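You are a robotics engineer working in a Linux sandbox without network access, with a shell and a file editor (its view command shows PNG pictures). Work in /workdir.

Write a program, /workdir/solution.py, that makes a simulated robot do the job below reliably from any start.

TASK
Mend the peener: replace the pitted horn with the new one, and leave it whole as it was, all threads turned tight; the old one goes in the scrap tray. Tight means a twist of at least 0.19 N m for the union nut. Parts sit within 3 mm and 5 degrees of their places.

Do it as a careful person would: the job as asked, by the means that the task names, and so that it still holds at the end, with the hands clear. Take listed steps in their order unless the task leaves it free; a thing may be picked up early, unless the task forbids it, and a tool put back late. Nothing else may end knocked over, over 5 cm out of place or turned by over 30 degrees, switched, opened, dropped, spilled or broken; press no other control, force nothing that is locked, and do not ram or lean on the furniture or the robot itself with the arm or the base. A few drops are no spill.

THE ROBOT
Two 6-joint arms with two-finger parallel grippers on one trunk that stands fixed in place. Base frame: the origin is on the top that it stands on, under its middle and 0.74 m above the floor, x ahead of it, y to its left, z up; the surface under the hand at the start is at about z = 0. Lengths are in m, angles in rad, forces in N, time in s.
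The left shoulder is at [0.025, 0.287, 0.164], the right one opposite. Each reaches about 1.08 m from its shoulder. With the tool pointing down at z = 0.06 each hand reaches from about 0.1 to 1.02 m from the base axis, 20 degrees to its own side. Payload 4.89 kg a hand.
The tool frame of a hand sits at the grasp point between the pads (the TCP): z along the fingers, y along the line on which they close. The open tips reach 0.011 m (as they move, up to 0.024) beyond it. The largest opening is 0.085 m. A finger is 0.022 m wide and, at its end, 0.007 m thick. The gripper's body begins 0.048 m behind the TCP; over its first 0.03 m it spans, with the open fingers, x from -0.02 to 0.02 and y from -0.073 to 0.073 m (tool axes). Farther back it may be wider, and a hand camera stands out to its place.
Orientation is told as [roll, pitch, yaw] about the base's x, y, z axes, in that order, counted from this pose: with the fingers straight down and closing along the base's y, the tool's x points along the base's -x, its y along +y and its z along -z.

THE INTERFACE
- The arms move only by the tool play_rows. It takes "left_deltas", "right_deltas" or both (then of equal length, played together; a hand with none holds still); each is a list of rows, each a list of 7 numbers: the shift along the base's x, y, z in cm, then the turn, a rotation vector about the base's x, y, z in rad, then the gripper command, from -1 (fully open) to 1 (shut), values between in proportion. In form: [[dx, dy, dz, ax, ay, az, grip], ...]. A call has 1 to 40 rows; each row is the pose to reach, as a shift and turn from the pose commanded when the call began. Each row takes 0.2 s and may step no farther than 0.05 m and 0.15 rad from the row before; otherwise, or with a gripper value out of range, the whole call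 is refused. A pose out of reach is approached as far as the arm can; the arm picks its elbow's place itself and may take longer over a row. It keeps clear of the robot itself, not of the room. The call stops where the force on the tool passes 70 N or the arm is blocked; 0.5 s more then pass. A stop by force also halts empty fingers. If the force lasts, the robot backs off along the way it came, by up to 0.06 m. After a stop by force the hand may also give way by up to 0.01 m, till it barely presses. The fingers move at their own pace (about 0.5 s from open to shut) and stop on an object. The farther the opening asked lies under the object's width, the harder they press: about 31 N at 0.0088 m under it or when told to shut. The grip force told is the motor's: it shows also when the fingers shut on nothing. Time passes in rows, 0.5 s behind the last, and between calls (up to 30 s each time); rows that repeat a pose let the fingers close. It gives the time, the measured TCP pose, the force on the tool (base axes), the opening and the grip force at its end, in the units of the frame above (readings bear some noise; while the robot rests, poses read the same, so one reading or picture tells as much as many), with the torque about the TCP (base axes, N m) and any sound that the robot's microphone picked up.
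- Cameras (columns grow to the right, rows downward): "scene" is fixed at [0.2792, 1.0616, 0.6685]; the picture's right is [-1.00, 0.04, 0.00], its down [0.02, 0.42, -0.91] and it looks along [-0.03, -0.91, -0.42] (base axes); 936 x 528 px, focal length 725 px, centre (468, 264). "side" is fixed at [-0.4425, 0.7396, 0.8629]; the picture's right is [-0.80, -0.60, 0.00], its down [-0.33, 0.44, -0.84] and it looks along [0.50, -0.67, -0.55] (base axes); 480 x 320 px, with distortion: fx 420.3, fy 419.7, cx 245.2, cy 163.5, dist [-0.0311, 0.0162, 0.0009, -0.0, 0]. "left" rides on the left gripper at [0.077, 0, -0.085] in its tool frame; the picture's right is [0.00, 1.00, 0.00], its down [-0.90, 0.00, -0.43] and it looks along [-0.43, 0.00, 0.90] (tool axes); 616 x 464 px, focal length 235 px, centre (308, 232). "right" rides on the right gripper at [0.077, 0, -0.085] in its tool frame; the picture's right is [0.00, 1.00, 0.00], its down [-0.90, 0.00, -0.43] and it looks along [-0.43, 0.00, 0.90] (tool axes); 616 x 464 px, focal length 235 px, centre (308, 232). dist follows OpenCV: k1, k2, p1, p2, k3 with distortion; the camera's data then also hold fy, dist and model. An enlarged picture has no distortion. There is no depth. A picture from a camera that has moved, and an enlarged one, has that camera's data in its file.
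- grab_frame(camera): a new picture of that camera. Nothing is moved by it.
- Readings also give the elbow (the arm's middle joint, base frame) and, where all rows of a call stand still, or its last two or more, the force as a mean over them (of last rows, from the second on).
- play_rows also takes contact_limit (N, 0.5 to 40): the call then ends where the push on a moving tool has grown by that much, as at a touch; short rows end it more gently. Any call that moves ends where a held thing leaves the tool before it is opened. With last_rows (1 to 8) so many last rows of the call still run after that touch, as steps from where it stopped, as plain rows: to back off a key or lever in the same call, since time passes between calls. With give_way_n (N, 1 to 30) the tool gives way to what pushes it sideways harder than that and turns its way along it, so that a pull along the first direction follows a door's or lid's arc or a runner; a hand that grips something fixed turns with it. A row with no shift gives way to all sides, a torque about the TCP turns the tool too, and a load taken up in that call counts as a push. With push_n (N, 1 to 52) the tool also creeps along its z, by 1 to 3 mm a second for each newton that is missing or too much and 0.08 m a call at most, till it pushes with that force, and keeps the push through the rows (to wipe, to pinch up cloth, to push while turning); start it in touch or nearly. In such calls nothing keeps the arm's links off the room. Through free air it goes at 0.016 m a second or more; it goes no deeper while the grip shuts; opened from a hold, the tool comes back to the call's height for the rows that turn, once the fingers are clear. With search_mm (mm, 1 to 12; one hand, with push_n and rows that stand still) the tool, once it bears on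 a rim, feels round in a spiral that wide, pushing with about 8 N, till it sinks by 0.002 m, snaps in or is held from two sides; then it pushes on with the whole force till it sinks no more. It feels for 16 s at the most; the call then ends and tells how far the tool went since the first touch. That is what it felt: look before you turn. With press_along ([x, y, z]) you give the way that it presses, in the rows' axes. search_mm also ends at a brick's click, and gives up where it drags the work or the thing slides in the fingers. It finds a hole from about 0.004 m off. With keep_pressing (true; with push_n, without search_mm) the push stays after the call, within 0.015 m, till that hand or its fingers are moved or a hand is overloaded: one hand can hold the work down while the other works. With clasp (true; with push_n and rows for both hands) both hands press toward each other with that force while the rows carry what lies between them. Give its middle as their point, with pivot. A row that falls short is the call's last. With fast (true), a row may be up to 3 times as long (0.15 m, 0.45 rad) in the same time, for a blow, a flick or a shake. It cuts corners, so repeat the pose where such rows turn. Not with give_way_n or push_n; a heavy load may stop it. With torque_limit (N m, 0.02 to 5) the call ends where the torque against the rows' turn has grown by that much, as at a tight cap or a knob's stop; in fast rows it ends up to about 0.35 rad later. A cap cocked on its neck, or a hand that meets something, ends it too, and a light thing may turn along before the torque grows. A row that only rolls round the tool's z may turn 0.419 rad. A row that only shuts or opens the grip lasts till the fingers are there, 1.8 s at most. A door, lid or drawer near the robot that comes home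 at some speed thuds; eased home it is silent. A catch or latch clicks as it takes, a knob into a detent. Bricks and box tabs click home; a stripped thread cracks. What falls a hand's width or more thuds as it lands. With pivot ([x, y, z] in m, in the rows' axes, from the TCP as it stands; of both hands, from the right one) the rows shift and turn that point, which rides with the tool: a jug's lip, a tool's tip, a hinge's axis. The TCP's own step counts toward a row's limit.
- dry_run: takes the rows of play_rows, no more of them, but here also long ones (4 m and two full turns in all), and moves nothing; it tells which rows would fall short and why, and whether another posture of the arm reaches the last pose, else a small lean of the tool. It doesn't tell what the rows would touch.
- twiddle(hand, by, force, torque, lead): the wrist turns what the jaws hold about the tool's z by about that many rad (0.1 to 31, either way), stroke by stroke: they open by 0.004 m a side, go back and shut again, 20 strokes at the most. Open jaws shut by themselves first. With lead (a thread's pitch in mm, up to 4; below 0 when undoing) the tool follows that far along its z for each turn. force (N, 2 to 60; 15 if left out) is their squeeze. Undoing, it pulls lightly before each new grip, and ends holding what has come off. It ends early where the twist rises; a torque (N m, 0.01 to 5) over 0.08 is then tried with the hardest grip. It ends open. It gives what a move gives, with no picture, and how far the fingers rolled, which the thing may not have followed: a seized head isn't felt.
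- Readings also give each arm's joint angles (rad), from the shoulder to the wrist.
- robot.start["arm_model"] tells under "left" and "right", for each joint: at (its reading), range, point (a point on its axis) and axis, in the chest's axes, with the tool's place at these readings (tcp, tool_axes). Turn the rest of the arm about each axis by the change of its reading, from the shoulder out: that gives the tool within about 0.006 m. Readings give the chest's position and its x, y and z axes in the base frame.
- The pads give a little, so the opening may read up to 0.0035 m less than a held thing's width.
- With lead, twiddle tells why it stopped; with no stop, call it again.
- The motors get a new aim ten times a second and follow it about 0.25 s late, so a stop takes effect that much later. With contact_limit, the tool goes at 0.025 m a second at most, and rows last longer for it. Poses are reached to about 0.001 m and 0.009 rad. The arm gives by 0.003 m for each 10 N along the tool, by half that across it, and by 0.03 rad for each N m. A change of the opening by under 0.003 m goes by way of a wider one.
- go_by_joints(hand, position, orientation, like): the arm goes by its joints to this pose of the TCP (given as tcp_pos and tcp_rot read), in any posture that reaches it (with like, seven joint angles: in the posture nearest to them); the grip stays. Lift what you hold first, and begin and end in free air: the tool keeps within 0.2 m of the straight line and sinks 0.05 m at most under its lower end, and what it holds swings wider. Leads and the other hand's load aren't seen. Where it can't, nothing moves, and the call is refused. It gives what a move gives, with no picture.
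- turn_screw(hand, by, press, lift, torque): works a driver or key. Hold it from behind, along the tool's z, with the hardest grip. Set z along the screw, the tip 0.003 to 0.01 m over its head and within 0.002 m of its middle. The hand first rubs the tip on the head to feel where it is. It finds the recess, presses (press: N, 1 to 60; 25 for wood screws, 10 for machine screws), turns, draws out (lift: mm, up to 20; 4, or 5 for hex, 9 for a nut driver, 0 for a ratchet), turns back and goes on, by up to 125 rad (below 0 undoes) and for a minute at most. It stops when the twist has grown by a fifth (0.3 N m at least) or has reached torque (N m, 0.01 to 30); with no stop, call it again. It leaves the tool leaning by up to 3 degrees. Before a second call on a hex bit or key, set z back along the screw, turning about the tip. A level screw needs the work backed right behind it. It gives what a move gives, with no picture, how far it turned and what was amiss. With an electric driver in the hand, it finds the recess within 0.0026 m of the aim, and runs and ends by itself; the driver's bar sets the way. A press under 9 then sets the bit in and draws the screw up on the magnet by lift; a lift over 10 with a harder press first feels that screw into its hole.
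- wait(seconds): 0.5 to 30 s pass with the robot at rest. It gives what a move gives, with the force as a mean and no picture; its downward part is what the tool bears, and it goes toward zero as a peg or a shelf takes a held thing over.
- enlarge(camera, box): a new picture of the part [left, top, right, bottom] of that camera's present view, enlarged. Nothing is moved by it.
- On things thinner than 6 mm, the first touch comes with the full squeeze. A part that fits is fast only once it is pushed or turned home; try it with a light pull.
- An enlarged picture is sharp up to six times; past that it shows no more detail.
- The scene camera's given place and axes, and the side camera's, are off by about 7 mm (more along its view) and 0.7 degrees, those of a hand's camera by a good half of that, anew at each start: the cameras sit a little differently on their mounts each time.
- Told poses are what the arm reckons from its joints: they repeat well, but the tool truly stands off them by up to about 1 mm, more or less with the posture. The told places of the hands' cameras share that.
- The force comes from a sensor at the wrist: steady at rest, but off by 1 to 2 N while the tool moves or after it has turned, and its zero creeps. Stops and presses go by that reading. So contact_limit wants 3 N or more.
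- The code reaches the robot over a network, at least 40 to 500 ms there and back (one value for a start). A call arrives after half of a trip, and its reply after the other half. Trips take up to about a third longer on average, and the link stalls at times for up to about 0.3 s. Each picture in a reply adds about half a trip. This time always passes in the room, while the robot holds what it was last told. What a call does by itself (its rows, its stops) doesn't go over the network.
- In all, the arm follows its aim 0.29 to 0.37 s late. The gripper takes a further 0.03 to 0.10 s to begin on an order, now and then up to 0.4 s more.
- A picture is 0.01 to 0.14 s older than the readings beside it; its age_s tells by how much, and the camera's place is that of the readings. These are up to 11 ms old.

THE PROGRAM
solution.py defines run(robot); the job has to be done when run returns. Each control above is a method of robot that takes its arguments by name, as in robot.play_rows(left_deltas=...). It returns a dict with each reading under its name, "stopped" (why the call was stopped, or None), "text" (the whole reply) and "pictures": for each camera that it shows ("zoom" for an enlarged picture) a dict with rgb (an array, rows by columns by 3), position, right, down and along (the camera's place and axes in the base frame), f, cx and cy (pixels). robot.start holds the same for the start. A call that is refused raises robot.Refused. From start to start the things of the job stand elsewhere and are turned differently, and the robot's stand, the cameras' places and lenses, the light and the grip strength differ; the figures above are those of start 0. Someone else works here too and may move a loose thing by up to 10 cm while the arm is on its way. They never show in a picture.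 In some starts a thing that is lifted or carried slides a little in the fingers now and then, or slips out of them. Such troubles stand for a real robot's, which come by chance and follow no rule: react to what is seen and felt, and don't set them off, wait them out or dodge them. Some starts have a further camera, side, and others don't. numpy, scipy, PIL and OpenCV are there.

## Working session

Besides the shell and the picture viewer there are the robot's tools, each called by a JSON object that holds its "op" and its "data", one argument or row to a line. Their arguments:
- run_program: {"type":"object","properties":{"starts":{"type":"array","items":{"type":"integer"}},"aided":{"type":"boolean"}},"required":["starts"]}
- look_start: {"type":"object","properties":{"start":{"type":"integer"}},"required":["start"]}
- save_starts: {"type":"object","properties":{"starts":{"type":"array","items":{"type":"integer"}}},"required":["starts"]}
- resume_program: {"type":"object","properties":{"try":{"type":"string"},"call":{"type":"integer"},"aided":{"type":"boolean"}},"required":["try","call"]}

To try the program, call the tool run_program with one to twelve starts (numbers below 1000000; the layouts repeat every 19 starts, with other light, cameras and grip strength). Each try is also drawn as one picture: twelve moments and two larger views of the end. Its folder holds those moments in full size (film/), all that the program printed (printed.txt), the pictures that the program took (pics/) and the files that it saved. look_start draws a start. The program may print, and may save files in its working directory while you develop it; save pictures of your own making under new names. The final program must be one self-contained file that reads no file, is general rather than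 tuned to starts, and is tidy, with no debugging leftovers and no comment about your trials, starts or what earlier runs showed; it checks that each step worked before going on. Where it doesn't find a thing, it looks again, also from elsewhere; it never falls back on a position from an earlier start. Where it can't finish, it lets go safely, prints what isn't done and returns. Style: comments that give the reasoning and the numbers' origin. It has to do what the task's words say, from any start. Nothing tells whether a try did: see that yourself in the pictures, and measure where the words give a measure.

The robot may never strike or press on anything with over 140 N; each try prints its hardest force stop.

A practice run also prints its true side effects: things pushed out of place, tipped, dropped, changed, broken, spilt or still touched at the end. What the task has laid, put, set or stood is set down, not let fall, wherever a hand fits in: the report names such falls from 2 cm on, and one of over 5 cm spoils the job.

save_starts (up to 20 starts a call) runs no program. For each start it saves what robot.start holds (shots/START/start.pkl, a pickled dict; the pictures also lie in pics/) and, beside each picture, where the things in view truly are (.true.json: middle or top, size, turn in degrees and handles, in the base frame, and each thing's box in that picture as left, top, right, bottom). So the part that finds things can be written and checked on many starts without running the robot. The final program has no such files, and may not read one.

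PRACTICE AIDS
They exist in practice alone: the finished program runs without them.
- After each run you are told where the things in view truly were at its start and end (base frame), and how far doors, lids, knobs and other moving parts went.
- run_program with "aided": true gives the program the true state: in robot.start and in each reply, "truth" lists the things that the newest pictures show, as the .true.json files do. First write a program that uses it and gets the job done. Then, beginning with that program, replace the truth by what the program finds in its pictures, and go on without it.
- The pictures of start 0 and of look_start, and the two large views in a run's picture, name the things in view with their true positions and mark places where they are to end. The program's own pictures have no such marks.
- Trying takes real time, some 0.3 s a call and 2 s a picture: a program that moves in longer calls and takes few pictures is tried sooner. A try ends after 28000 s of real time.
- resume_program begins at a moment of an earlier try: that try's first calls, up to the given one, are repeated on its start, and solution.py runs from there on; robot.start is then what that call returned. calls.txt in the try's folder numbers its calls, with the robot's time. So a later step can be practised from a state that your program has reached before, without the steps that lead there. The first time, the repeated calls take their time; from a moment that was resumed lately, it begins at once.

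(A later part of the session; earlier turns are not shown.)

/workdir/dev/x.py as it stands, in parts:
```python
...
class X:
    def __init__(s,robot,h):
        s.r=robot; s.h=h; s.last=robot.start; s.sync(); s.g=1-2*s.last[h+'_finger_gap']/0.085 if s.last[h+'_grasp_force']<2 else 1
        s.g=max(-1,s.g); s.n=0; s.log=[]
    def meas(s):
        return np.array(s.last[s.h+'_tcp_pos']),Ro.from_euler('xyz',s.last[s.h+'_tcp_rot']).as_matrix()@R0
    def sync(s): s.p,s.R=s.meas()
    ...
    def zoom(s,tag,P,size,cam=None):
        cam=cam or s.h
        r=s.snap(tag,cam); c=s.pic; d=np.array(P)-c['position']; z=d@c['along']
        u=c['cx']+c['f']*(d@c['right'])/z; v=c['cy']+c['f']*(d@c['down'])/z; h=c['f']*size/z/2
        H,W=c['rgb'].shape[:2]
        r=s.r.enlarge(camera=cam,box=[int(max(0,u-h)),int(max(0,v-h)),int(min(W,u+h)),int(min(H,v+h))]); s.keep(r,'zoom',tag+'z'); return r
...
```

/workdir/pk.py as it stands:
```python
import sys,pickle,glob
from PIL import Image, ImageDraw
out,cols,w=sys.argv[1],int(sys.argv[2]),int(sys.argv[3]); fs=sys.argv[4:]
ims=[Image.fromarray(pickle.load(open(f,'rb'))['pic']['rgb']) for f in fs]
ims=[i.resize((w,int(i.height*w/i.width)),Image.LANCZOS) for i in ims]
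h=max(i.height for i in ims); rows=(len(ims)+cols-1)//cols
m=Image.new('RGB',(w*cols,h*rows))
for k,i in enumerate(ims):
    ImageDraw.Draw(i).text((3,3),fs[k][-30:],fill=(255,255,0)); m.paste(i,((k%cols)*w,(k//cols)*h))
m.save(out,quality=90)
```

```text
go t 18.5 p [0.2752, -0.0498, 0.1801] r [0.002, 0.006, 1.3] F [-0.7, 2.0, 2.9] T [-0.24, -0.18, 0.04] gap 0.0851 gf 0.2 stop None []
go t 22.8 p [0.2751, -0.0501, 0.1801] r [-0.002, 0.004, -0.298] F [0.1, -0.6, -0.3] T [0.08, 0.03, 0.0] gap 0.0851 gf 0.0 stop None []
go t 27.2 p [0.2751, -0.0503, 0.18] r [-0.002, 0.002, -1.899] F [0.7, -2.1, -2.2] T [0.25, 0.19, -0.03] gap 0.0851 gf 0.2 stop None []
go t 29.5 p [0.3249, -0.0501, 0.2003] r [-0.004, 0.002, -1.897] F [0.4, -2.2, -2.9] T [0.25, 0.15, -0.04] gap 0.0851 gf 0.1 stop None []
go t 32.0 p [0.2669, -0.0908, 0.1992] r [0.002, 0.0, -1.571] F [0.7, -1.6, -2.2] T [0.19, 0.2, -0.03] gap 0.0851 gf 0.1 stop None []
   truth horn [0.267, -0.091] z[0.012, 0.067] y99.0 t1 | shot chamber [0.275, -0.05] z[0.1, 0.142] y-90.0 t0 | union nut [0.275, -0.05] z[0.072, 0.111] y-90.0 t0 | pitted horn [0.275, -0.05] z[0.065, 0.12] y-90.0 t0
go t 36.4 p [0.267, -0.0908, 0.1699] r [0.002, 0.0, -0.002] F [-0.1, -0.1, 0.3] T [0.02, -0.02, 0.01] gap 0.0851 gf 0.0 stop None []
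   truth horn [0.267, -0.091] z[0.012, 0.067] y99.0 t1 | shot chamber [0.275, -0.05] z[0.1, 0.142] y-90.0 t0 | union nut [0.275, -0.05] z[0.072, 0.111] y-90.0 t0 | pitted horn [0.275, -0.05] z[0.065, 0.12] y-90.0 t0

start 14: the program ran to its end; ended at 43 s after 41 calls; force stops 0; side effects: horn is still touched; picture: runs/009_start14/film.png
truly, at the start (base frame, m): horn middle [0.323, 0.269, 0.042], turned -137.0 degrees; shot chamber middle [0.325, 0.05, 0.121], turned -90.0 degrees; union nut middle [0.325, 0.05, 0.092], turned -90.0 degrees; pitted horn middle [0.325, 0.05, 0.093], turned -90.0 degrees; scrap tray top [0.395, -0.17, 0.004], turned -90.0 degrees; leaflet middle [0.604, -0.009, 0.133], turned -86.0 degrees; scrap tray middle [0.395, -0.17, 0.014], turned -90.0 degrees; horn stand middle [0.306, 0.231, 0.015], turned -74.0 degrees
truly, at the end (base frame, m): horn middle [0.325, 0.049, 0.188], turned -137.0 degrees; shot chamber middle [0.325, 0.05, 0.121], turned -90.0 degrees; union nut middle [0.325, 0.05, 0.092], turned -90.0 degrees; pitted horn middle [0.325, 0.05, 0.093], turned -90.0 degrees; scrap tray top [0.395, -0.17, 0.004], turned -90.0 degrees; horn stand middle [0.306, 0.231, 0.015], turned -74.0 degrees; leaflet middle [0.604, -0.009, 0.133], turned -86.0 degrees; scrap tray middle [0.395, -0.17, 0.014], turned -90.0 degrees
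o t 22.0 p [0.3253, 0.0501, 0.18] r [0.0, 0.0, 1.901] F [-0.6, 2.5, 4.3] T [-0.25, -0.01, 0.04] gap 0.0851 gf 0.0 stop None []
go t 23.3 p [0.375, 0.0499, 0.1999] r [0.001, -0.002, 1.899] F [-0.4, 2.5, 3.9] T [-0.26, -0.01, 0.04] gap 0.0851 gf 0.0 stop None []
go t 25.5 p [0.3225, 0.2693, 0.1993] r [0.002, 0.002, 1.569] F [-0.3, 1.7, 4.2] T [-0.15, 0.01, 0.04] gap 0.0851 gf 0.0 stop None []
   truth horn [0.323, 0.269] z[0.014, 0.069] y-137.0 t0 | shot chamber [0.325, 0.05] z[0.1, 0.142] y-90.0 t0 | union nut [0.325, 0.05] z[0.072, 0.111] y-90.0 t0
go t 28.8 p [0.3231, 0.269, 0.1695] r [-0.002, 0.0, 0.002] F [-0.5, 0.1, 0.5] T [0.0, -0.06, 0.02] gap 0.0851 gf 0.1 stop None []
   truth horn [0.323, 0.269] z[0.014, 0.069] y-137.0 t0 | shot chamber [0.325, 0.05] z[0.1, 0.142] y-90.0 t0 | union nut [0.325, 0.05] z[0.072, 0.111] y-90.0 t0
go t 32.2 p [0.3232, 0.269, 0.1695] r [-0.004, 0.0, -1.558] F [-0.6, -1.7, -3.3] T [0.18, -0.12, -0.05] gap 0.05 gf 0.1 stop None []
go t 36.1 p [0.3233, 0.2693, 0.09] r [-0.004, 0.0, -1.555] F [0.1, 0.0, -0.3] T [0.01, 0.01, 0.0] gap 0.05 gf 0.0 stop None []
   truth horn [0.323, 0.269] z[0.014, 0.069] y-137.0 t0 | shot chamber [0.325, 0.05] z[0.1, 0.142] y-90.0 t0 | union nut [0.325, 0.05] z[0.072, 0.111] y-90.0 t0
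go t 37.7 p [0.3233, 0.2694, 0.0738] r [-0.004, 0.0, -1.555] F [0.1, 0.2, -0.1] T [-0.02, 0.01, 0.01] gap 0.05 gf 0.1 stop None []
   truth horn [0.323, 0.269] z[0.014, 0.069] y-137.0 t0 | shot chamber [0.325, 0.05] z[0.1, 0.142] y-90.0 t0 | union nut [0.325, 0.05] z[0.072, 0.111] y-90.0 t0
grip t 38.9 p [0.3233, 0.2693, 0.0736] r [-0.003, 0.0, -1.564] F [0.2, 0.2, 0.5] T [-0.02, 0.03, 0.01] gap 0.0181 gf 30.8 stop None []
   truth horn [0.323, 0.269] z[0.014, 0.069] y-137.0 t0 | shot chamber [0.325, 0.05] z[0.1, 0.142] y-90.0 t0 | union nut [0.325, 0.05] z[0.072, 0.111] y-90.0 t0
lift t 40.5 p [0.323, 0.2687, 0.2196] r [-0.003, 0.0, -1.564] F [-0.3, 0.1, -1.2] T [-0.01, -0.03, 0.0] gap 0.0181 gf 30.4 stop None []
   truth horn [0.322, 0.268] z[0.16, 0.215] y-137.0 t0 | shot chamber [0.325, 0.05] z[0.1, 0.142] y-90.0 t0 | union nut [0.325, 0.05] z[0.072, 0.111] y-90.0 t0
carry t 42.7 p [0.3252, 0.0498, 0.2204] r [-0.003, 0.0, -1.564] F [0.5, 0.8, -0.7] T [-0.11, 0.06, 0.0] gap 0.0181 gf 30.6 stop None []
   truth horn [0.325, 0.049] z[0.16, 0.215] y-137.0 t0 | shot chamber [0.325, 0.05] z[0.1, 0.142] y-90.0 t0 | union nut [0.325, 0.05] z[0.072, 0.111] y-90.0 t0 | pitted horn [0.325, 0.05] z[0.065, 0.12] y-90.0 t0

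start 17: the program ran to its end; ended at 47 s after 41 calls; force stops 0; side effects: none; picture: runs/009_start17/film.png
truly, at the start (base frame, m): horn middle [0.325, -0.117, 0.011], turned 7.0 degrees; shot chamber middle [0.325, 0.0, 0.121], turned -90.0 degrees; union nut middle [0.325, 0.0, 0.092], turned -90.0 degrees; scrap tray top [0.395, -0.22, 0.004], turned -90.0 degrees; leaflet middle [0.609, -0.009, 0.133], turned -95.0 degrees; horn stand middle [0.385, 0.2, 0.015], turned -90.0 degrees; scrap tray middle [0.395, -0.22, 0.014], turned -90.0 degrees
truly, at the end (base frame, m): horn middle [0.247, -0.367, 0.012], turned 17.0 degrees; shot chamber middle [0.325, 0.0, 0.121], turned -90.0 degrees; union nut middle [0.325, 0.0, 0.092], turned -90.0 degrees; pitted horn middle [0.325, 0.0, 0.093], turned -90.0 degrees; scrap tray top [0.403, -0.227, 0.004], turned -94.0 degrees; horn stand middle [0.385, 0.2, 0.015], turned -90.0 degrees; leaflet middle [0.609, -0.009, 0.133], turned -95.0 degrees; scrap tray middle [0.403, -0.227, 0.014], turned -94.0 degrees; grease tub middle [0.695, -0.61, 0.045], turned -105.0 degrees
02, -1.571] F [-1.1, 3.3, 2.4] T [-0.56, -0.12, 0.05] gap 0.0851 gf 0.1 stop None []
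   truth horn [0.325, -0.117] z[-0.005, 0.028] y7.0 t96 | shot chamber [0.325, 0.0] z[0.1, 0.142] y-90.0 t0 | union nut [0.325, 0.0] z[0.072, 0.111] y-90.0 t0 | pitted horn [0.325, 0.0] z[0.065, 0.12] y-90.0 t0
go t 30.8 p [0.3247, -0.1169, 0.1699] r [0.003, 0.001, 0.002] F [0.1, -0.1, -0.1] T [0.02, 0.03, 0.02] gap 0.0851 gf 0.0 stop None []
   truth horn [0.325, -0.117] z[-0.005, 0.028] y7.0 t96 | shot chamber [0.325, 0.0] z[0.1, 0.142] y-90.0 t0 | union nut [0.325, 0.0] z[0.072, 0.111] y-90.0 t0
go t 32.9 p [0.3248, -0.1169, 0.17] r [0.003, 0.002, 0.119] F [0.5, -0.3, -0.2] T [0.06, 0.06, 0.0] gap 0.0504 gf 0.0 stop None []
go t 36.8 p [0.3246, -0.1173, 0.09] r [0.003, 0.002, 0.119] F [-0.3, -0.2, 0.1] T [0.04, -0.05, 0.0] gap 0.0504 gf 0.0 stop None []
   truth horn [0.325, -0.117] z[-0.005, 0.028] y7.0 t96 | shot chamber [0.325, 0.0] z[0.1, 0.142] y-90.0 t0 | union nut [0.325, 0.0] z[0.072, 0.111] y-90.0 t0
go t 40.3 p [0.3249, -0.1179, 0.0383] r [0.003, 0.002, 0.119] F [0.1, 0.1, 0.0] T [-0.04, 0.01, -0.01] gap 0.0504 gf 0.1 stop stopped in row 2 (left hand): the force on the tool changed by as much as was asked; the commanded pose now lies on the row's line, as far along as the tool got []
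   truth horn [0.324, -0.116] z[-0.003, 0.026] y7.0 t90 | shot chamber [0.325, 0.0] z[0.1, 0.142] y-90.0 t0 | union nut [0.325, 0.0] z[0.072, 0.111] y-90.0 t0
grip t 42.4 p [0.3248, -0.1171, 0.0397] r [0.003, 0.002, 0.119] F [-0.1, 0.0, 3.1] T [0.05, 0.03, 0.02] gap 0.042 gf 41.5 stop None []
   truth horn [0.324, -0.111] z[-0.002, 0.026] y7.0 t90 | shot chamber [0.325, 0.0] z[0.1, 0.142] y-90.0 t0 | union nut [0.325, 0.0] z[0.072, 0.111] y-90.0 t0
lift t 44.8 p [0.3238, -0.1103, 0.221] r [0.0, -0.002, 0.117] F [-0.2, 0.5, 0.0] T [-0.06, -0.03, -0.02] gap 0.0 gf 33.2 stop stopped in row 5 (left hand): the held thing left the tool; the commanded pose is now the measured one ['heard: thud']
   truth horn [0.18, -0.445] z[-0.007, 0.03] y91.0 t96 | shot chamber [0.325, 0.0] z[0.1, 0.142] y-90.0 t0 | union nut [0.325, 0.0] z[0.072, 0.111] y-90.0 t0
carry t 46.5 p [0.325, -0.0002, 0.22] r [-0.005, 0.0, 0.118] F [0.1, 0.3, 0.0] T [-0.03, 0.02, 0.01] gap 0.0 gf 33.4 stop None []
   truth horn [0.282, -0.358] z[-0.008, 0.031] y179.0 t96 | shot chamber [0.325, 0.0] z[0.1, 0.142] y-90.0 t0 | union nut [0.325, 0.0] z[0.072, 0.111] y-90.0 t0 | pitted horn [0.325, 0.0] z[0.065, 0.12] y-90.0 t0
```

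```bash
cd /workdir
python3 pk.py v/a.jpg 4 490 runs/009_start*/?00_over.pkl;  python3 pk.py v/b.jpg 6 320 $(for s in 0 1 2 3 4 5 6 7 8 12 14 17; do ls runs/009_start$s/?12_hornz.pkl runs/009_start$s/?14_hornz.pkl;  done) runs/009_start{0,2,3,6,14,17}/?16_hornz.pkl
```

```text
(no output)
```

View /workdir/v/a.jpg

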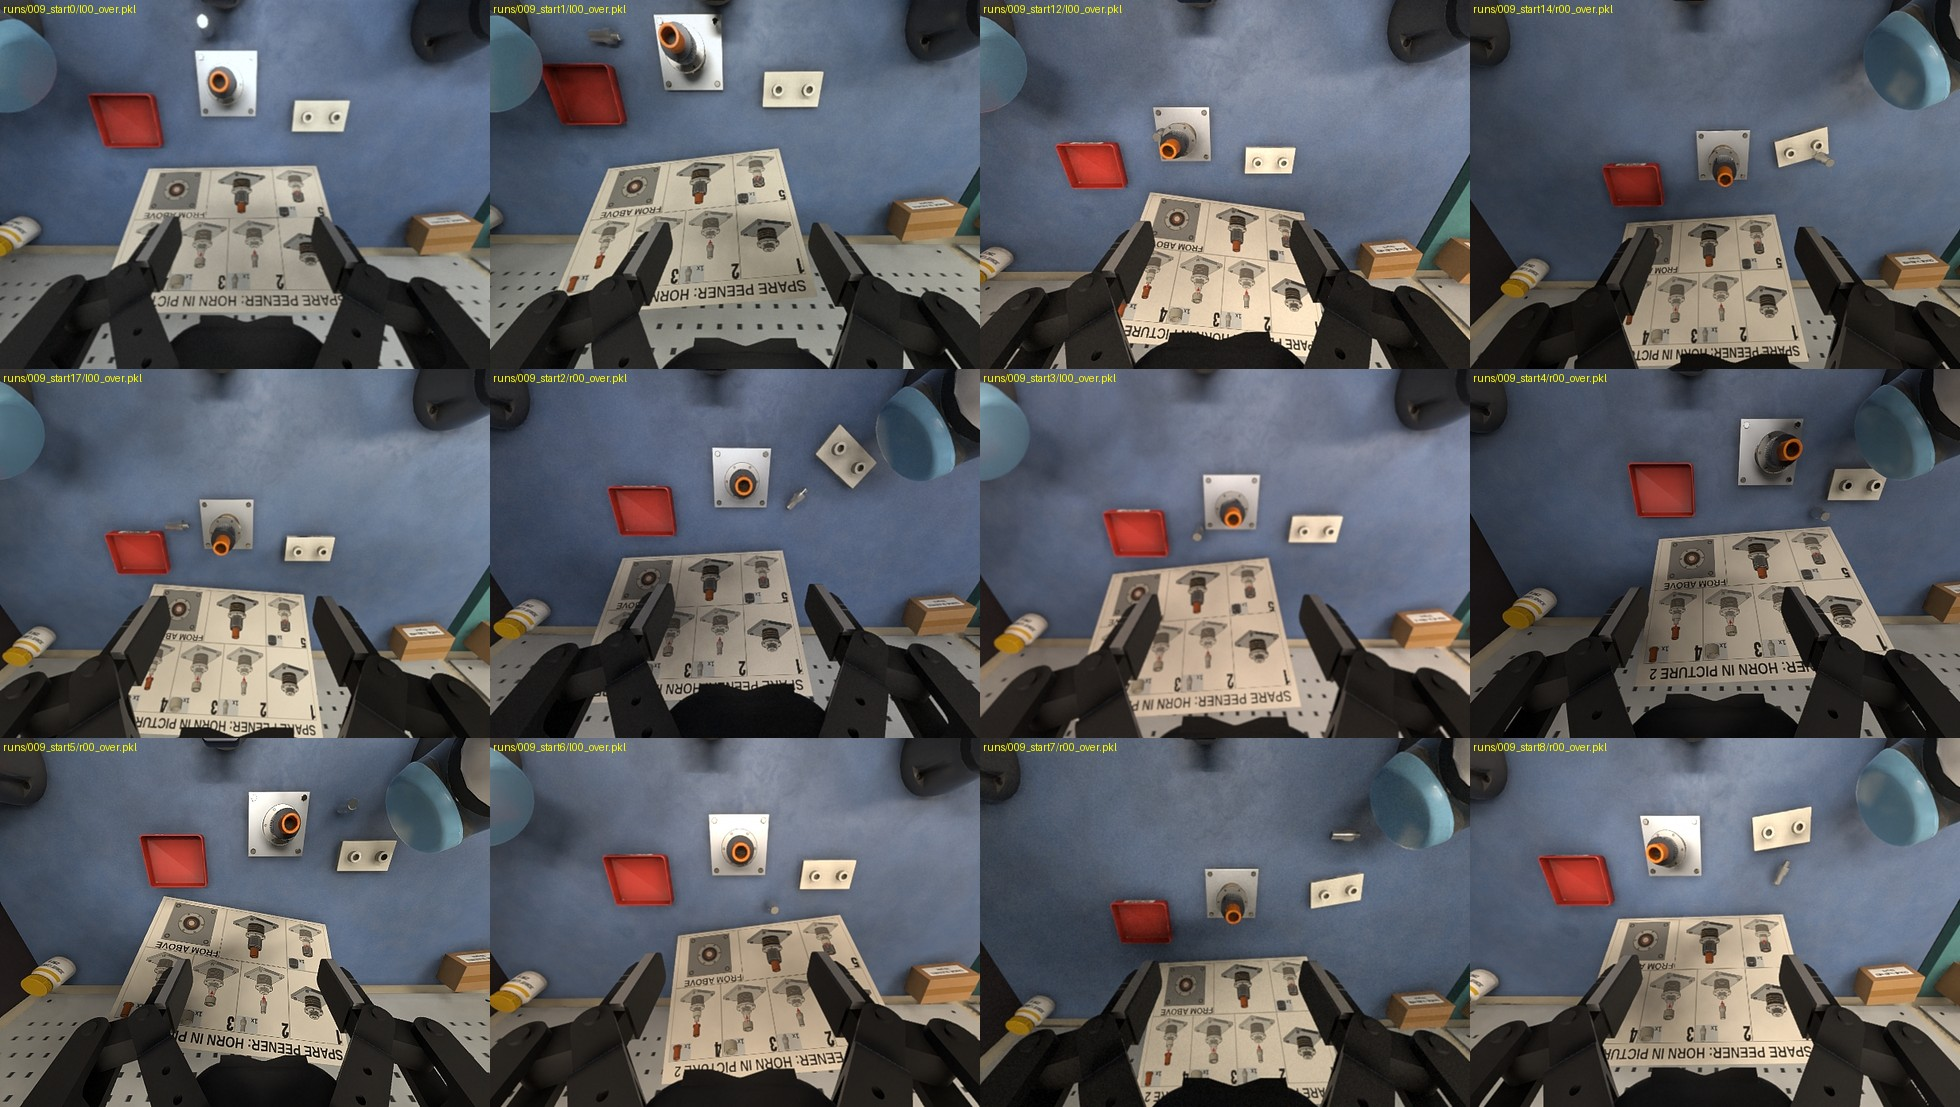

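View /workdir/v/b.jpg

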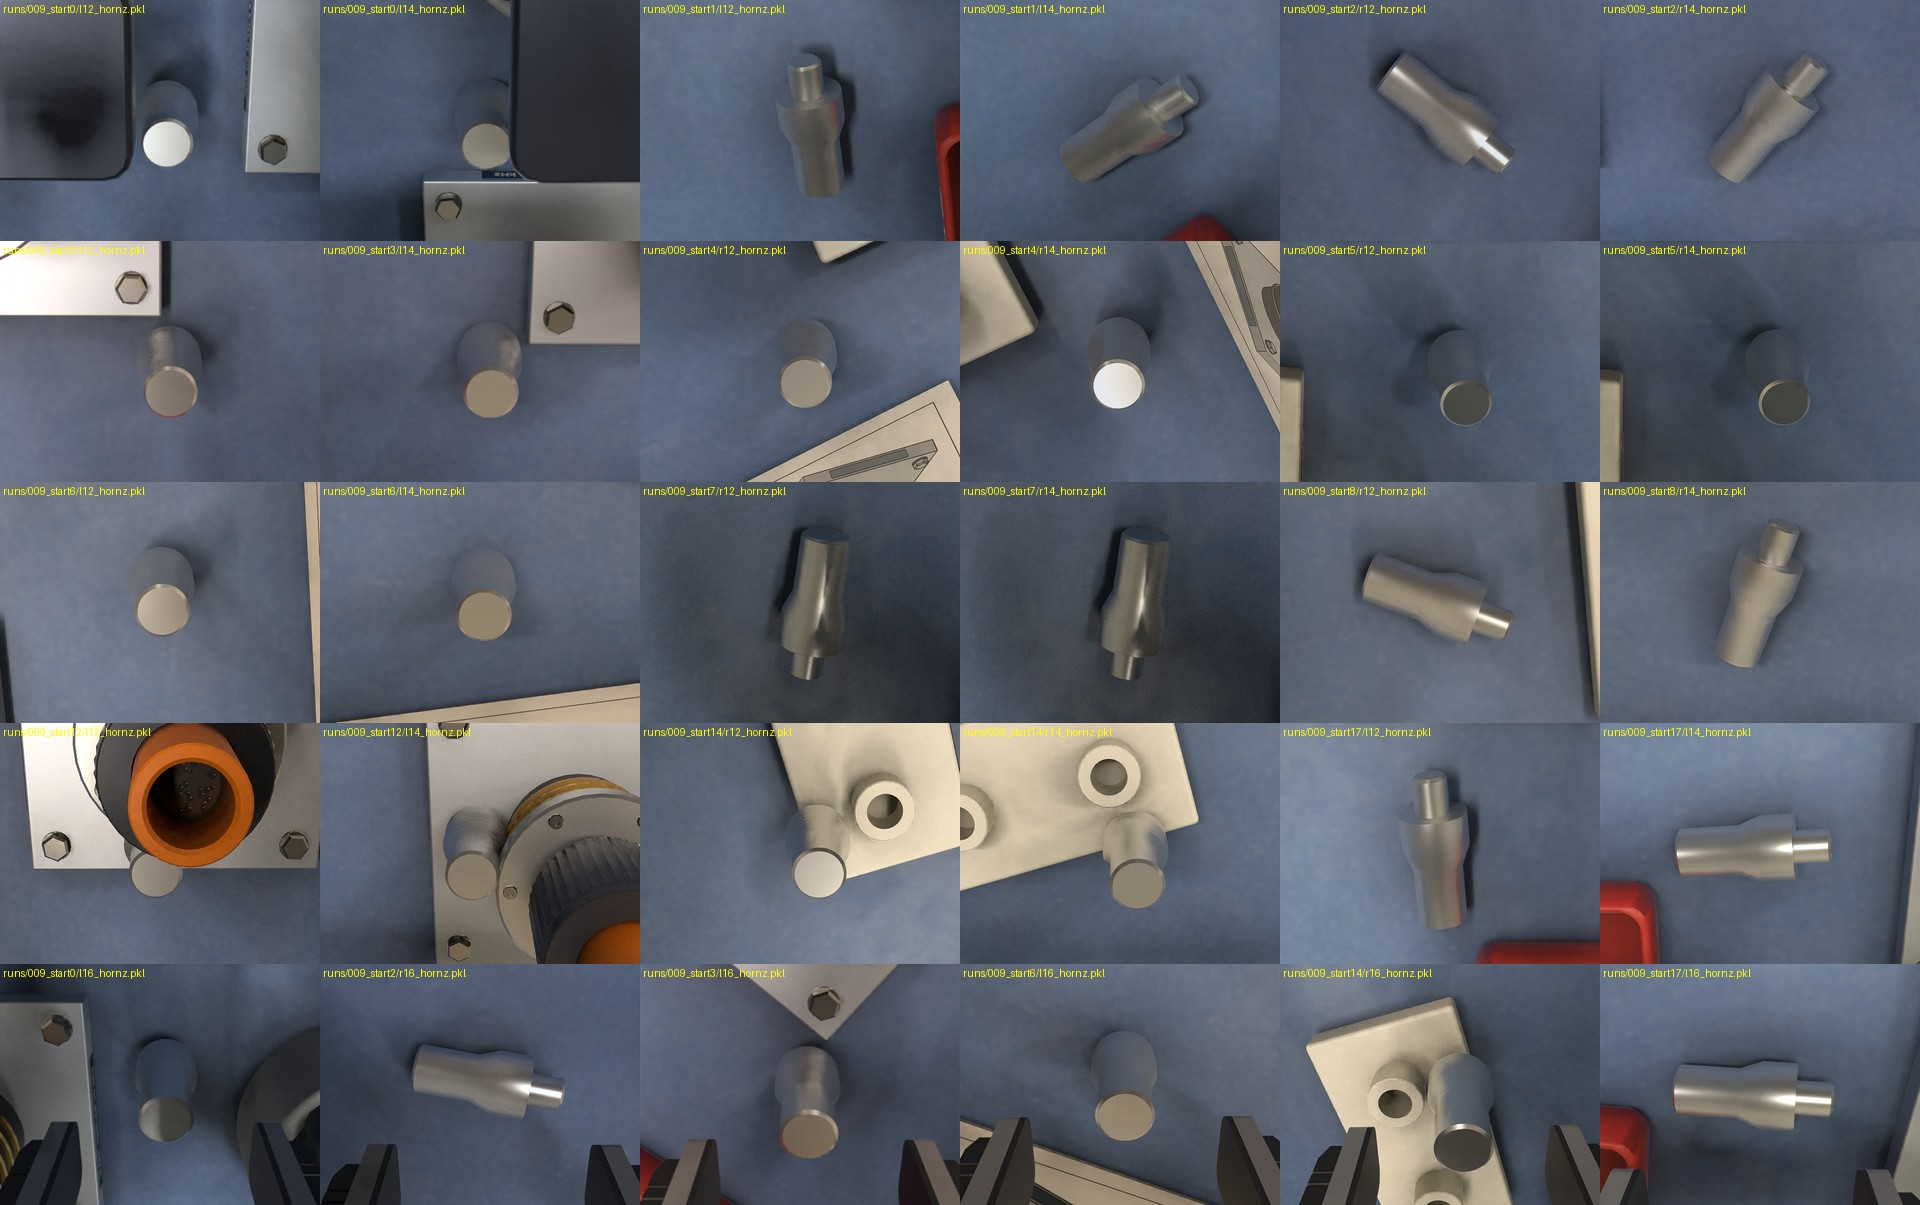

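```bash
cd /workdir; mkdir -p src; python3 - <<'E'
import pickle,numpy as np
from scipy.spatial.transform import Rotation as Ro
np.set_printoptions(precision=3,suppress=True,linewidth=160)
for s in range(19):
    d=pickle.load(open(f'shots/{s}/start.pkl','rb')); o=[]
    for h in('left','right'):
        p=d['pictures'][h]; R=Ro.from_euler('xyz',d[h+'_tcp_rot']).as_matrix()@np.diag([-1.,1,-1])
        o+=[R.T@(p['position']-d[h+'_tcp_pos']),R.T@p['along'],p['rgb'].shape[:2],'dist' in p]
    print(s,*o[:6],d['arm_model']['left']['point'][0],d['arm_model']['right']['point'][0],d['left_tcp_rot'])
E
cat > src/00_head.py <<'E'
"""Mend the peener: swap its pitted horn for the new one."""
import itertools
from collections import namedtuple

import cv2
import numpy as np
from scipy import ndimage
from scipy.spatial.transform import Rotation

MM = 0.001
UP = np.array([0.0, 0.0, 1.0])
DOWNWARD = np.diag([-1.0, 1.0, -1.0])   # the tool's axes at roll = pitch = yaw = 0


class Trouble(Exception):
    """A step has not worked; the text says what was seen or felt."""


# --------------------------------------------------------------------------- geometry

def unit(v):
    return v / np.linalg.norm(v, axis=-1, keepdims=True)


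def turn(rotvec):
    return Rotation.from_rotvec(rotvec).as_matrix()


def heading(angle):
    return np.array([np.cos(angle), np.sin(angle), 0.0])


def angle_between(a, b):
    return float(np.arctan2(np.linalg.norm(np.cross(a, b)), np.dot(a, b)))


def swing(a, b):
    """The smallest turn that takes direction a to direction b."""
    normal = np.cross(a, b)
    if np.linalg.norm(normal) < 1e-9:
        normal = np.cross(a, np.eye(3)[np.argmin(np.abs(a))])
    return turn(unit(normal) * angle_between(a, b))


class Pose(namedtuple("Pose", "p R")):
    """A place and three axes (the columns of R). A round part's z runs from its foot up."""

    def __matmul__(self, other):
        return Pose(self.p + self.R @ other.p, self.R @ other.R)

    def inverse(self):
        return Pose(-self.R.T @ self.p, self.R.T)

    def out(self, points):
        """Points of this frame, told in the outer one."""
        return np.asarray(points) @ self.R.T + self.p

    def into(self, points):
        """Points of the outer frame, told in this one."""
        return (np.asarray(points) - self.p) @ self.R

    def shifted(self, shift):
        return Pose(self.p + shift, self.R)

    @property
    def axis(self):
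        return self.R[:, 2]


def upright(x, y, z=0.0, yaw=0.0):
    return Pose(np.array([x, y, z], float), turn(UP * yaw))


def pointing_down(x, y, z, yaw):
    return Pose(np.array([x, y, z], float), turn(UP * yaw) @ DOWNWARD)


def small_pose(six):
    """A shift and a rotation vector as a pose."""
    return Pose(np.array(six[:3], float), turn(six[3:]))


E
cat > src/10_parts.py <<'E'
# --------------------------------------------------------------------------- the parts

class Solid:
    """A turned part, given by its section: (radius, height) corners in mm, running out along
    the underside, up the outside and back in over the top."""

    def __init__(self, section):
        self.section = np.array(section, float) * MM
        self.radius, self.height = self.section.max(axis=0)
        self.starts, self.ends = self.section[:-1], self.section[1:]
        run = unit(self.ends - self.starts)
        self.normals = np.c_[run[:, 1], -run[:, 0]]

    def hides(self, points, eye):
        """Which points (own frame) this solid hides from the eye: each piece of the section
        is a cone n_r r + n_z z = k, which a line of sight meets where a quadratic is zero."""
        ray = unit(eye - points)[:, None, :]
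        origin = points[:, None, :]
        nr, nz = self.normals.T
        rest = (self.normals * self.starts).sum(1) - nz * origin[..., 2]
        rate = nz * ray[..., 2]
        a = nr ** 2 * (ray[..., :2] ** 2).sum(-1) - rate ** 2 + 1e-15
        b = nr ** 2 * (origin * ray)[..., :2].sum(-1) + rest * rate
        c = nr ** 2 * (origin[..., :2] ** 2).sum(-1) - rest ** 2
        root = np.sqrt(np.maximum(b * b - a * c, 0))
        run = self.ends - self.starts
        hidden = np.zeros(len(points), bool)
        for reach in ((-b - root) / a, (-b + root) / a):
            hit = origin + reach[..., None] * ray
            off = np.stack([np.hypot(hit[..., 0], hit[..., 1]), hit[..., 2]], -1) - self.starts
            share = (off * run).sum(-1) / (run * run).sum(-1)
            on_it = (np.abs((off * self.normals).sum(-1)) < 1e-6) & (share > 0) & (share < 1)
            hidden |= (on_it & (reach > 0.1 * MM)).any(1)
        return hidden

    def edges(self, eye, spacing):
        """Points and directions of the rims and outlines that show from the eye (own frame)."""
        points, tangents = [], []
        bearing, distance = np.arctan2(eye[1], eye[0]), np.hypot(eye[0], eye[1])
        for i, (start, end, normal) in enumerate(zip(self.starts, self.ends, self.normals)):
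            r, z = start
            if r > 0:
                count = max(12, int(2 * np.pi * r / spacing))
                a = bearing + np.arange(count) * 2 * np.pi / count
                sight = np.c_[distance * np.cos(a - bearing) - r, np.full(count, eye[2] - z)]
                before = self.normals[i - 1]
                # A corner of over 30 degrees shows as a line; a softer one only as an outline.
                shows = ((sight @ normal) * (sight @ before) < 0) | (normal @ before < 0.87)
                points.append(np.c_[r * np.cos(a), r * np.sin(a), np.full(count, z)][shows])
                tangents.append(np.c_[-np.sin(a), np.cos(a), np.zeros(count)][shows])
            graze = (normal @ start - normal[1] * eye[2]) / (normal[0] * distance + 1e-12)
            count = int(np.linalg.norm(end - start) * distance / np.linalg.norm(eye) / spacing + 0.5)
            if normal[0] > 0 and abs(graze) < 1 and count:
                line = start + np.outer((np.arange(count) + 0.5) / count, end - start)
                for side in (-1, 1):
                    plane = np.array([heading(bearing + side * np.arccos(graze)), UP])
                    points.append(line @ plane)
                    tangents.append(np.tile(unit((end - start) @ plane), (count, 1)))
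        points, tangents = np.concatenate(points), np.concatenate(tangents)
        shown = ~self.hides(points, eye)
        return points[shown], tangents[shown]


HORN_SOLID = Solid([(0, 0), (4.9, 0), (5.7, 0.8), (5.7, 13), (12, 13), (12, 23), (9, 34), (9, 54.1),
                    (8.1, 55), (0, 55)])
SLEEVE_SOLID = Solid([(12.6, 0), (17.1, 0), (17.1, 21.2), (16.3, 22), (13.4, 22), (12.6, 21.2), (12.6, 0)])
CHAMBER_SOLID = Solid([(9.6, 0), (17.1, 0), (17.1, 6), (13.2, 6), (13.2, 42), (9.6, 42), (9.6, 0)])
NUT_SOLID = Solid([(17.7, 0), (23.5, 0), (23.5, 35), (23, 39), (13.9, 39), (13.9, 34), (17.7, 34), (17.7, 0)])
BODY_SOLID = Solid([(0, 12), (29, 12), (29, 56), (34, 56), (34, 63), (17, 63), (17, 78), (6.3, 78), (6.3, 64), (0, 64)])
E
cat > src/20_view.py <<'E'
# --------------------------------------------------------------------------- seeing

def tip_reach(gap):
    """How far the finger tips stand beyond the TCP. They swing on 57 mm links, which gives the
    11 mm (open) and 24 mm (shut) of the gripper's description."""
    return np.sqrt(0.0572 ** 2 - (gap / 2 - 0.005) ** 2) - 0.0325


def sample(image, u, v):
    return cv2.remap(image, np.asarray(u, np.float32), np.asarray(v, np.float32), cv2.INTER_LINEAR)


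class View:
    """One picture of a hand's camera, with the pose and the opening that the hand had."""

    def __init__(self, picture, tool, gap, correction):
        self.rgb, self.f = picture["rgb"], picture["f"]
        self.centre = np.array([picture["cx"], picture["cy"]]) - 0.5   # pixel middles are whole
        axes = np.array([picture["right"], picture["down"], picture["along"]]).T
        self.told = Pose(np.array(picture["position"], float), Rotation.from_matrix(axes).as_matrix())
        self.camera = self.told @ correction
        self.tool, self.gap = tool, gap
        self.edge_maps = {}

    def pixels(self, points, camera=None):
        local = (camera or self.camera).into(points)
        return self.centre + self.f * local[..., :2] / np.maximum(local[..., 2:], 1e-3)

    def scale(self, point):
        """Pixels per metre at that point."""
        return self.f / max(self.camera.into(point)[2], 0.03)

    def on_plane(self, pixels, z):
        """Where the pixels' lines of sight meet the level plane at height z."""
        flat = (np.asarray(pixels, float) - self.centre) / self.f
        rays = np.concatenate([flat, np.ones(flat.shape[:-1] + (1,))], -1) @ self.camera.R.T
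        return self.camera.p + rays * (z - self.camera.p[2]) / np.minimum(rays[..., 2:], -1e-3)

    def shows(self, points):
        """Which points lie in the picture and not behind the hand's own fingers or body."""
        pixels = self.pixels(points)
        shown = ((pixels > 2) & (pixels < np.array(self.rgb.shape[1::-1]) - 3)).all(-1)
        eye = self.tool.into(self.camera.p)
        ray = self.tool.into(points) - eye + 1e-12
        half, tip = self.gap / 2, tip_reach(self.gap)
        boxes = [((-0.04, -0.075, -0.07), (0.022, 0.075, -0.046))]
        for side in (-1, 1):
            boxes.append(((-0.012, side * (half - 0.7 * MM), -0.07), (0.012, side * (half + 0.015), tip + MM)))
            boxes.append(((-0.02, side * (half + MM), -0.07), (0.02, side * 0.075, tip - 0.034)))
        for corners in boxes:
            crossings = (np.array(corners)[:, None, :] - eye) / ray
            enter, leave = crossings.min(0).max(-1), crossings.max(0).min(-1)
            shown &= ~((enter < leave) & (enter < 1) & (leave > 0))
        return shown

    def edge_map(self, blur):
        """Edge direction as (cos, sin) of twice its angle, about 1 long on a clear edge and
        near 0 elsewhere. Polished steel takes on the colour of what is round it, so contrast and
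        its sign are left out; only what stands above the picture's own grain counts."""
        blur = round(2 ** (round(2 * np.log2(max(blur, 0.7))) / 2), 2)
        if blur not in self.edge_maps:
            image = cv2.GaussianBlur(np.sqrt(self.rgb.astype(np.float32) + 10), (0, 0), blur)
            gx, gy = cv2.Scharr(image, -1, 1, 0), cv2.Scharr(image, -1, 0, 1)
            xx, yy, xy = (gx * gx).sum(2), (gy * gy).sum(2), (gx * gy).sum(2)
            energy = xx + yy + 1e-6
            grain = 6 * np.percentile(energy[::4, ::4], 35) + 0.01
            ridge = cv2.dilate(energy, np.ones((2 * int(blur + 1) + 1,) * 2, np.uint8))
            self.edge_maps[blur] = np.dstack([xx - yy, 2 * xy]) / (np.sqrt(energy * ridge) + grain)[..., None]
        return self.edge_maps[blur]

    def outline(self, solid, pose, spacing, others=()):
        """The solid's edges that this picture should show: points (base frame), their pixels,
        the edges' normals in the picture, and the share of all its edges that they make up."""
        points, tangents = solid.edges(pose.into(self.camera.p), spacing)
        points, tangents = pose.out(points), tangents @ pose.R.T
        shown = self.shows(points)
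        for other, place in others:
            shown &= ~other.hides(place.into(points), place.into(self.camera.p))
        points, tangents = points[shown], tangents[shown]
        pixels = self.pixels(points)
        along = unit(self.pixels(points + 1e-5 * tangents) - pixels + 1e-12)
        return points, pixels, along[:, ::-1] * (1, -1), shown.mean()

    def nearest_edges(self, pixels, normals, reach):
        """For each pixel: the offset along its normal to the best edge within about `reach`
        pixels, and that edge's clearness."""
        steps = np.arange(-np.ceil(2 * reach) - 1, np.ceil(2 * reach) + 2)
        lines = pixels[:, None, :] + steps[None, :, None] * normals[:, None, :]
        values = sample(self.edge_map(1.4), lines[..., 0], lines[..., 1])
        clear = (values * doubled(normals)[:, None, :]).sum(-1)
        low, mid, high = clear[:, :-2], clear[:, 1:-1], clear[:, 2:]
        peaks = np.where((mid >= low) & (mid > high), np.maximum(mid, 0), 0)
        offsets = steps[1:-1] + np.clip(0.5 * (high - low) / np.maximum(2 * mid - low - high, 1e-6), -0.5, 0.5)
        best = np.arange(len(pixels)), np.argmax(peaks * np.exp(-0.5 * (offsets / reach) ** 2), 1)
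        return offsets[best], peaks[best]


def doubled(normals):
    return np.c_[normals[:, 0] ** 2 - normals[:, 1] ** 2, 2 * normals[:, 0] * normals[:, 1]]


def fit_edges(views, solids, model, spread, reaches, others=()):
    """Adjust a model till the edges of its solids lie on those of the pictures.

    model(x) gives the solids' poses and the views' cameras for parameters x, which start at 0 and
    are expected within `spread`. Each round looks for edges within one of `reaches` (mm) and
    takes robust Gauss-Newton steps."""
    spread = np.asarray(spread, float)
    x = np.zeros(len(spread))
    for reach in reaches:
        poses, cameras = model(x * spread)
        matches = []
        for (j, view), (i, solid) in itertools.product(enumerate(views), enumerate(solids)):
            view.camera = cameras[j]
            rest = [pair for k, pair in enumerate(zip(solids, poses)) if k != i] + list(others)
            points, pixels, normals, _ = view.outline(solid, poses[i], 1.2 * MM, rest)
            if len(points):
                per_mm = view.scale(points.mean(0)) * MM
                offsets, clear = view.nearest_edges(pixels, normals, max(reach * per_mm, 1.0))
                matches.append((i, j, poses[i].into(points), pixels + offsets[:, None] * normals,
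                                normals / per_mm, clear))
        if not matches:
            break

        def misses(y):
            poses, cameras = model(y * spread)
            return np.concatenate([((views[j].pixels(poses[i].out(own), cameras[j]) - found) * normals).sum(1)
                                   for i, j, own, found, normals, _ in matches])

        clear = np.concatenate([match[-1] for match in matches])
        miss = misses(x)
        slopes = np.array([(misses(x + 0.01 * e) - miss) / 0.01 for e in np.eye(len(x))]).T
        step = np.zeros(len(x))
        for _ in range(5):
            # Neighbouring edge points err alike, so each counts as no better than 0.3 mm.
            weights = clear ** 2 / (1 + (2 * (miss + slopes @ step) / reach) ** 2) ** 2 / 0.3 ** 2
            weighted = slopes.T * weights
            step = -np.linalg.solve(weighted @ slopes + np.eye(len(x)), weighted @ miss + x)
        x = x + step
    return x * spread


E
cat > dev/tools.py <<'E'
import glob,pickle,sys,numpy as np,cv2,time
np.set_printoptions(precision=2,suppress=True,linewidth=170)
def load(p): return pickle.load(open(p,'rb'))
def src():
    import types
    m=types.ModuleType('S'); code=''.join(open(f).read() for f in sorted(glob.glob('/workdir/src/*.py')))
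    open('/tmp/S_all.py','w').write(code); exec(compile(code,'/tmp/S_all.py','exec'),m.__dict__); return m
S=src()
def oldview(f,corr=None):
    d=load(f); h=d['hand']; r=d['read']
    tool=S.Pose(np.array(r[h+'_tcp_pos']),S.Rotation.from_euler('xyz',r[h+'_tcp_rot']).as_matrix()@S.DOWNWARD)
    v=S.View(d['pic'],tool,r[h+'_finger_gap'],corr or S.upright(0,0))
    t=d['truth'] or []; t=t['things'] if isinstance(t,dict) else t
    v.truth={x['name']:x for x in t if 'centre' in x}; return v
def draw(v,items,k=2,text=''):
    im=cv2.resize(v.rgb,None,fx=k,fy=k,interpolation=cv2.INTER_CUBIC)
    for i,(s,p) in enumerate(items):
        _,px,_,_=v.outline(s,p,0.0015,[x for j,x in enumerate(items) if j!=i])
        for u in px: cv2.circle(im,tuple(np.round(((u+0.5)*k-0.5)*16).astype(int)),20,(0,255,0),-1,cv2.LINE_AA,4)
    cv2.putText(im,text,(5,22),0,0.7,(255,255,0),2)
    return im
def sheet(ims,out='/workdir/v/a.jpg',cols=3,w=640):
    ims=[cv2.resize(i,(w,int(i.shape[0]*w/i.shape[1])),interpolation=cv2.INTER_AREA) for i in ims]
    h=max(i.shape[0] for i in ims); m=np.zeros((h*((len(ims)+cols-1)//cols),w*cols,3),np.uint8)
    for k,i in enumerate(ims): m[k//cols*h:k//cols*h+i.shape[0],k%cols*w:k%cols*w+w]=i
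    cv2.imwrite(out,m[...,::-1])
E
cat > dev/t1.py <<'E'
from tools import *
vs=[oldview(f) for f in sorted(glob.glob('../runs/003_start15/l*_topz.pkl'))]
solids=[S.BODY_SOLID,S.CHAMBER_SOLID,S.NUT_SOLID]; zs=[0,0.1,0.072]
def model(x):
    c=S.small_pose(x[2:])
    return [S.upright(0.275+x[0],x[1],z) for z in zs],[v.told@c for v in vs]
t=time.time()
x=S.fit_edges(vs,solids,model,[.005,.005,.004,.004,.004,.01,.01,.01],[4,3,2,1,.6,.4,.3]); print(x*1000,time.time()-t)
P,C=model(x); corr=S.small_pose(x[2:])
for v,c in zip(vs,C): v.camera=c
ims=[draw(v,list(zip(solids,P))) for v in vs[:1]]
R='../runs/007_start15/'
B=(S.BODY_SOLID,P[0]); at=lambda z:P[0].shifted([0,0,z])
ims.append(draw(oldview(R+'l27_horn_handz.pkl',corr),[B,(S.HORN_SOLID,at(0.1015))]))
R='../runs/008_start15/'
ims.append(draw(oldview(R+'l13_sleeinz.pkl',corr),[B,(S.HORN_SOLID,at(0.065)),(S.SLEEVE_SOLID,at(0.078))]))
ims.append(draw(oldview(R+'l18_chaminz.pkl',corr),[B,(S.HORN_SOLID,at(0.065)),(S.SLEEVE_SOLID,at(0.078)),(S.CHAMBER_SOLID,at(0.1))]))
sheet(ims,cols=2,w=950)
E
cd dev; python3 t1.py
```

```text
0 [ 0.077 -0.    -0.085] [-0.43   0.001  0.903] (464, 616) False [ 0.077  0.    -0.085] [-0.43   0.001  0.903] [0.06, 0.42, 0.0] [0.06, -0.42, 0.0] [0.0, 0.0, 0.0]
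1 [ 0.077  0.001 -0.084] [-0.431 -0.001  0.903] (464, 616) False [ 0.076  0.    -0.085] [-0.43  -0.001  0.903] [0.06, 0.42, 0.0] [0.06, -0.42, 0.0] [-0.002, -0.002, 0.002]
2 [ 0.077  0.001 -0.084] [-0.43   0.001  0.903] (464, 616) False [ 0.077  0.    -0.085] [-0.429  0.001  0.903] [0.06, 0.42, 0.0] [0.06, -0.42, 0.0] [0.0, 0.002, -0.004]
3 [ 0.078 -0.001 -0.084] [-0.43   0.001  0.903] (464, 616) False [ 0.078 -0.    -0.085] [-0.429  0.001  0.903] [0.06, 0.42, 0.0] [0.06, -0.42, 0.0] [0.0, 0.0, 0.0]
4 [ 0.077  0.    -0.084] [-0.43  -0.     0.903] (464, 616) False [ 0.077  0.001 -0.085] [-0.432  0.     0.902] [0.06, 0.42, 0.0] [0.06, -0.42, 0.0] [0.0, 0.0, 0.0]
5 [ 0.077  0.    -0.084] [-0.431  0.     0.902] (464, 616) False [ 0.077  0.001 -0.085] [-0.431  0.     0.902] [0.06, 0.42, 0.0] [0.06, -0.42, 0.0] [0.0, 0.0, 0.0]
6 [ 0.077  0.001 -0.084] [-0.431 -0.     0.902] (464, 616) False [ 0.076  0.    -0.085] [-0.431 -0.     0.902] [0.06, 0.42, 0.0] [0.06, -0.42, 0.0] [0.0, 0.0, 0.0]
7 [ 0.077 -0.    -0.084] [-0.429 -0.002  0.903] (464, 616) False [ 0.078 -0.001 -0.085] [-0.43  -0.001  0.903] [0.06, 0.42, 0.0] [0.06, -0.42, 0.0] [0.0, -0.002, 0.002]
8 [ 0.078  0.    -0.084] [-0.43  -0.001  0.903] (464, 616) False [ 0.077  0.001 -0.085] [-0.429 -0.001  0.903] [0.06, 0.42, 0.0] [0.06, -0.42, 0.0] [0.002, 0.0, -0.002]
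9 [ 0.077 -0.001 -0.084] [-0.43  -0.     0.903] (464, 616) False [ 0.078 -0.001 -0.085] [-0.429 -0.001  0.903] [0.06, 0.42, 0.0] [0.06, -0.42, 0.0] [0.0, 0.0, 0.0]
10 [ 0.077  0.001 -0.084] [-0.429  0.     0.903] (464, 616) False [ 0.076  0.    -0.085] [-0.429  0.001  0.903] [0.06, 0.42, 0.0] [0.06, -0.42, 0.0] [0.0, -0.002, 0.0]
11 [ 0.077  0.001 -0.084] [-0.43   0.001  0.903] (464, 616) False [ 0.076  0.001 -0.085] [-0.431  0.001  0.902] [0.06, 0.42, 0.0] [0.06, -0.42, 0.0] [-0.002, 0.0, 0.005]
12 [ 0.077  0.001 -0.084] [-0.431 -0.     0.902] (464, 616) False [ 0.077  0.001 -0.085] [-0.431 -0.     0.902] [0.06, 0.42, 0.0] [0.06, -0.42, 0.0] [0.0, -0.002, 0.0]
13 [ 0.077  0.    -0.084] [-0.43  -0.001  0.903] (464, 616) False [ 0.078  0.001 -0.085] [-0.429  0.001  0.903] [0.06, 0.42, 0.0] [0.06, -0.42, 0.0] [0.0, 0.0, 0.0]
14 [ 0.076 -0.001 -0.084] [-0.43   0.002  0.903] (464, 616) False [ 0.077 -0.001 -0.085] [-0.429  0.002  0.903] [0.06, 0.42, 0.0] [0.06, -0.42, 0.0] [0.0, 0.0, 0.0]
15 [ 0.077  0.001 -0.084] [-0.431 -0.001  0.902] (464, 616) False [ 0.076  0.    -0.085] [-0.43   0.     0.903] [0.06, 0.42, 0.0] [0.06, -0.42, 0.0] [0.0, 0.002, 0.002]
16 [ 0.076 -0.    -0.083] [-0.432 -0.     0.902] (464, 616) False [ 0.076 -0.    -0.085] [-0.431  0.001  0.902] [0.06, 0.42, 0.0] [0.06, -0.42, 0.0] [0.0, 0.0, 0.0]
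17 [ 0.076 -0.001 -0.084] [-0.429 -0.     0.903] (464, 616) False [ 0.077 -0.001 -0.085] [-0.428  0.     0.904] [0.06, 0.42, 0.0] [0.06, -0.42, 0.0] [0.0, 0.0, 0.0]
18 [ 0.076  0.    -0.084] [-0.431 -0.001  0.902] (464, 616) False [ 0.076 -0.001 -0.085] [-0.431 -0.001  0.902] [0.06, 0.42, 0.0] [0.06, -0.42, 0.0] [0.0, 0.0, 0.0]
[-0.01  1.01 -4.64  2.27 -2.81  2.37  3.48  4.18] 0.3760347366333008
```

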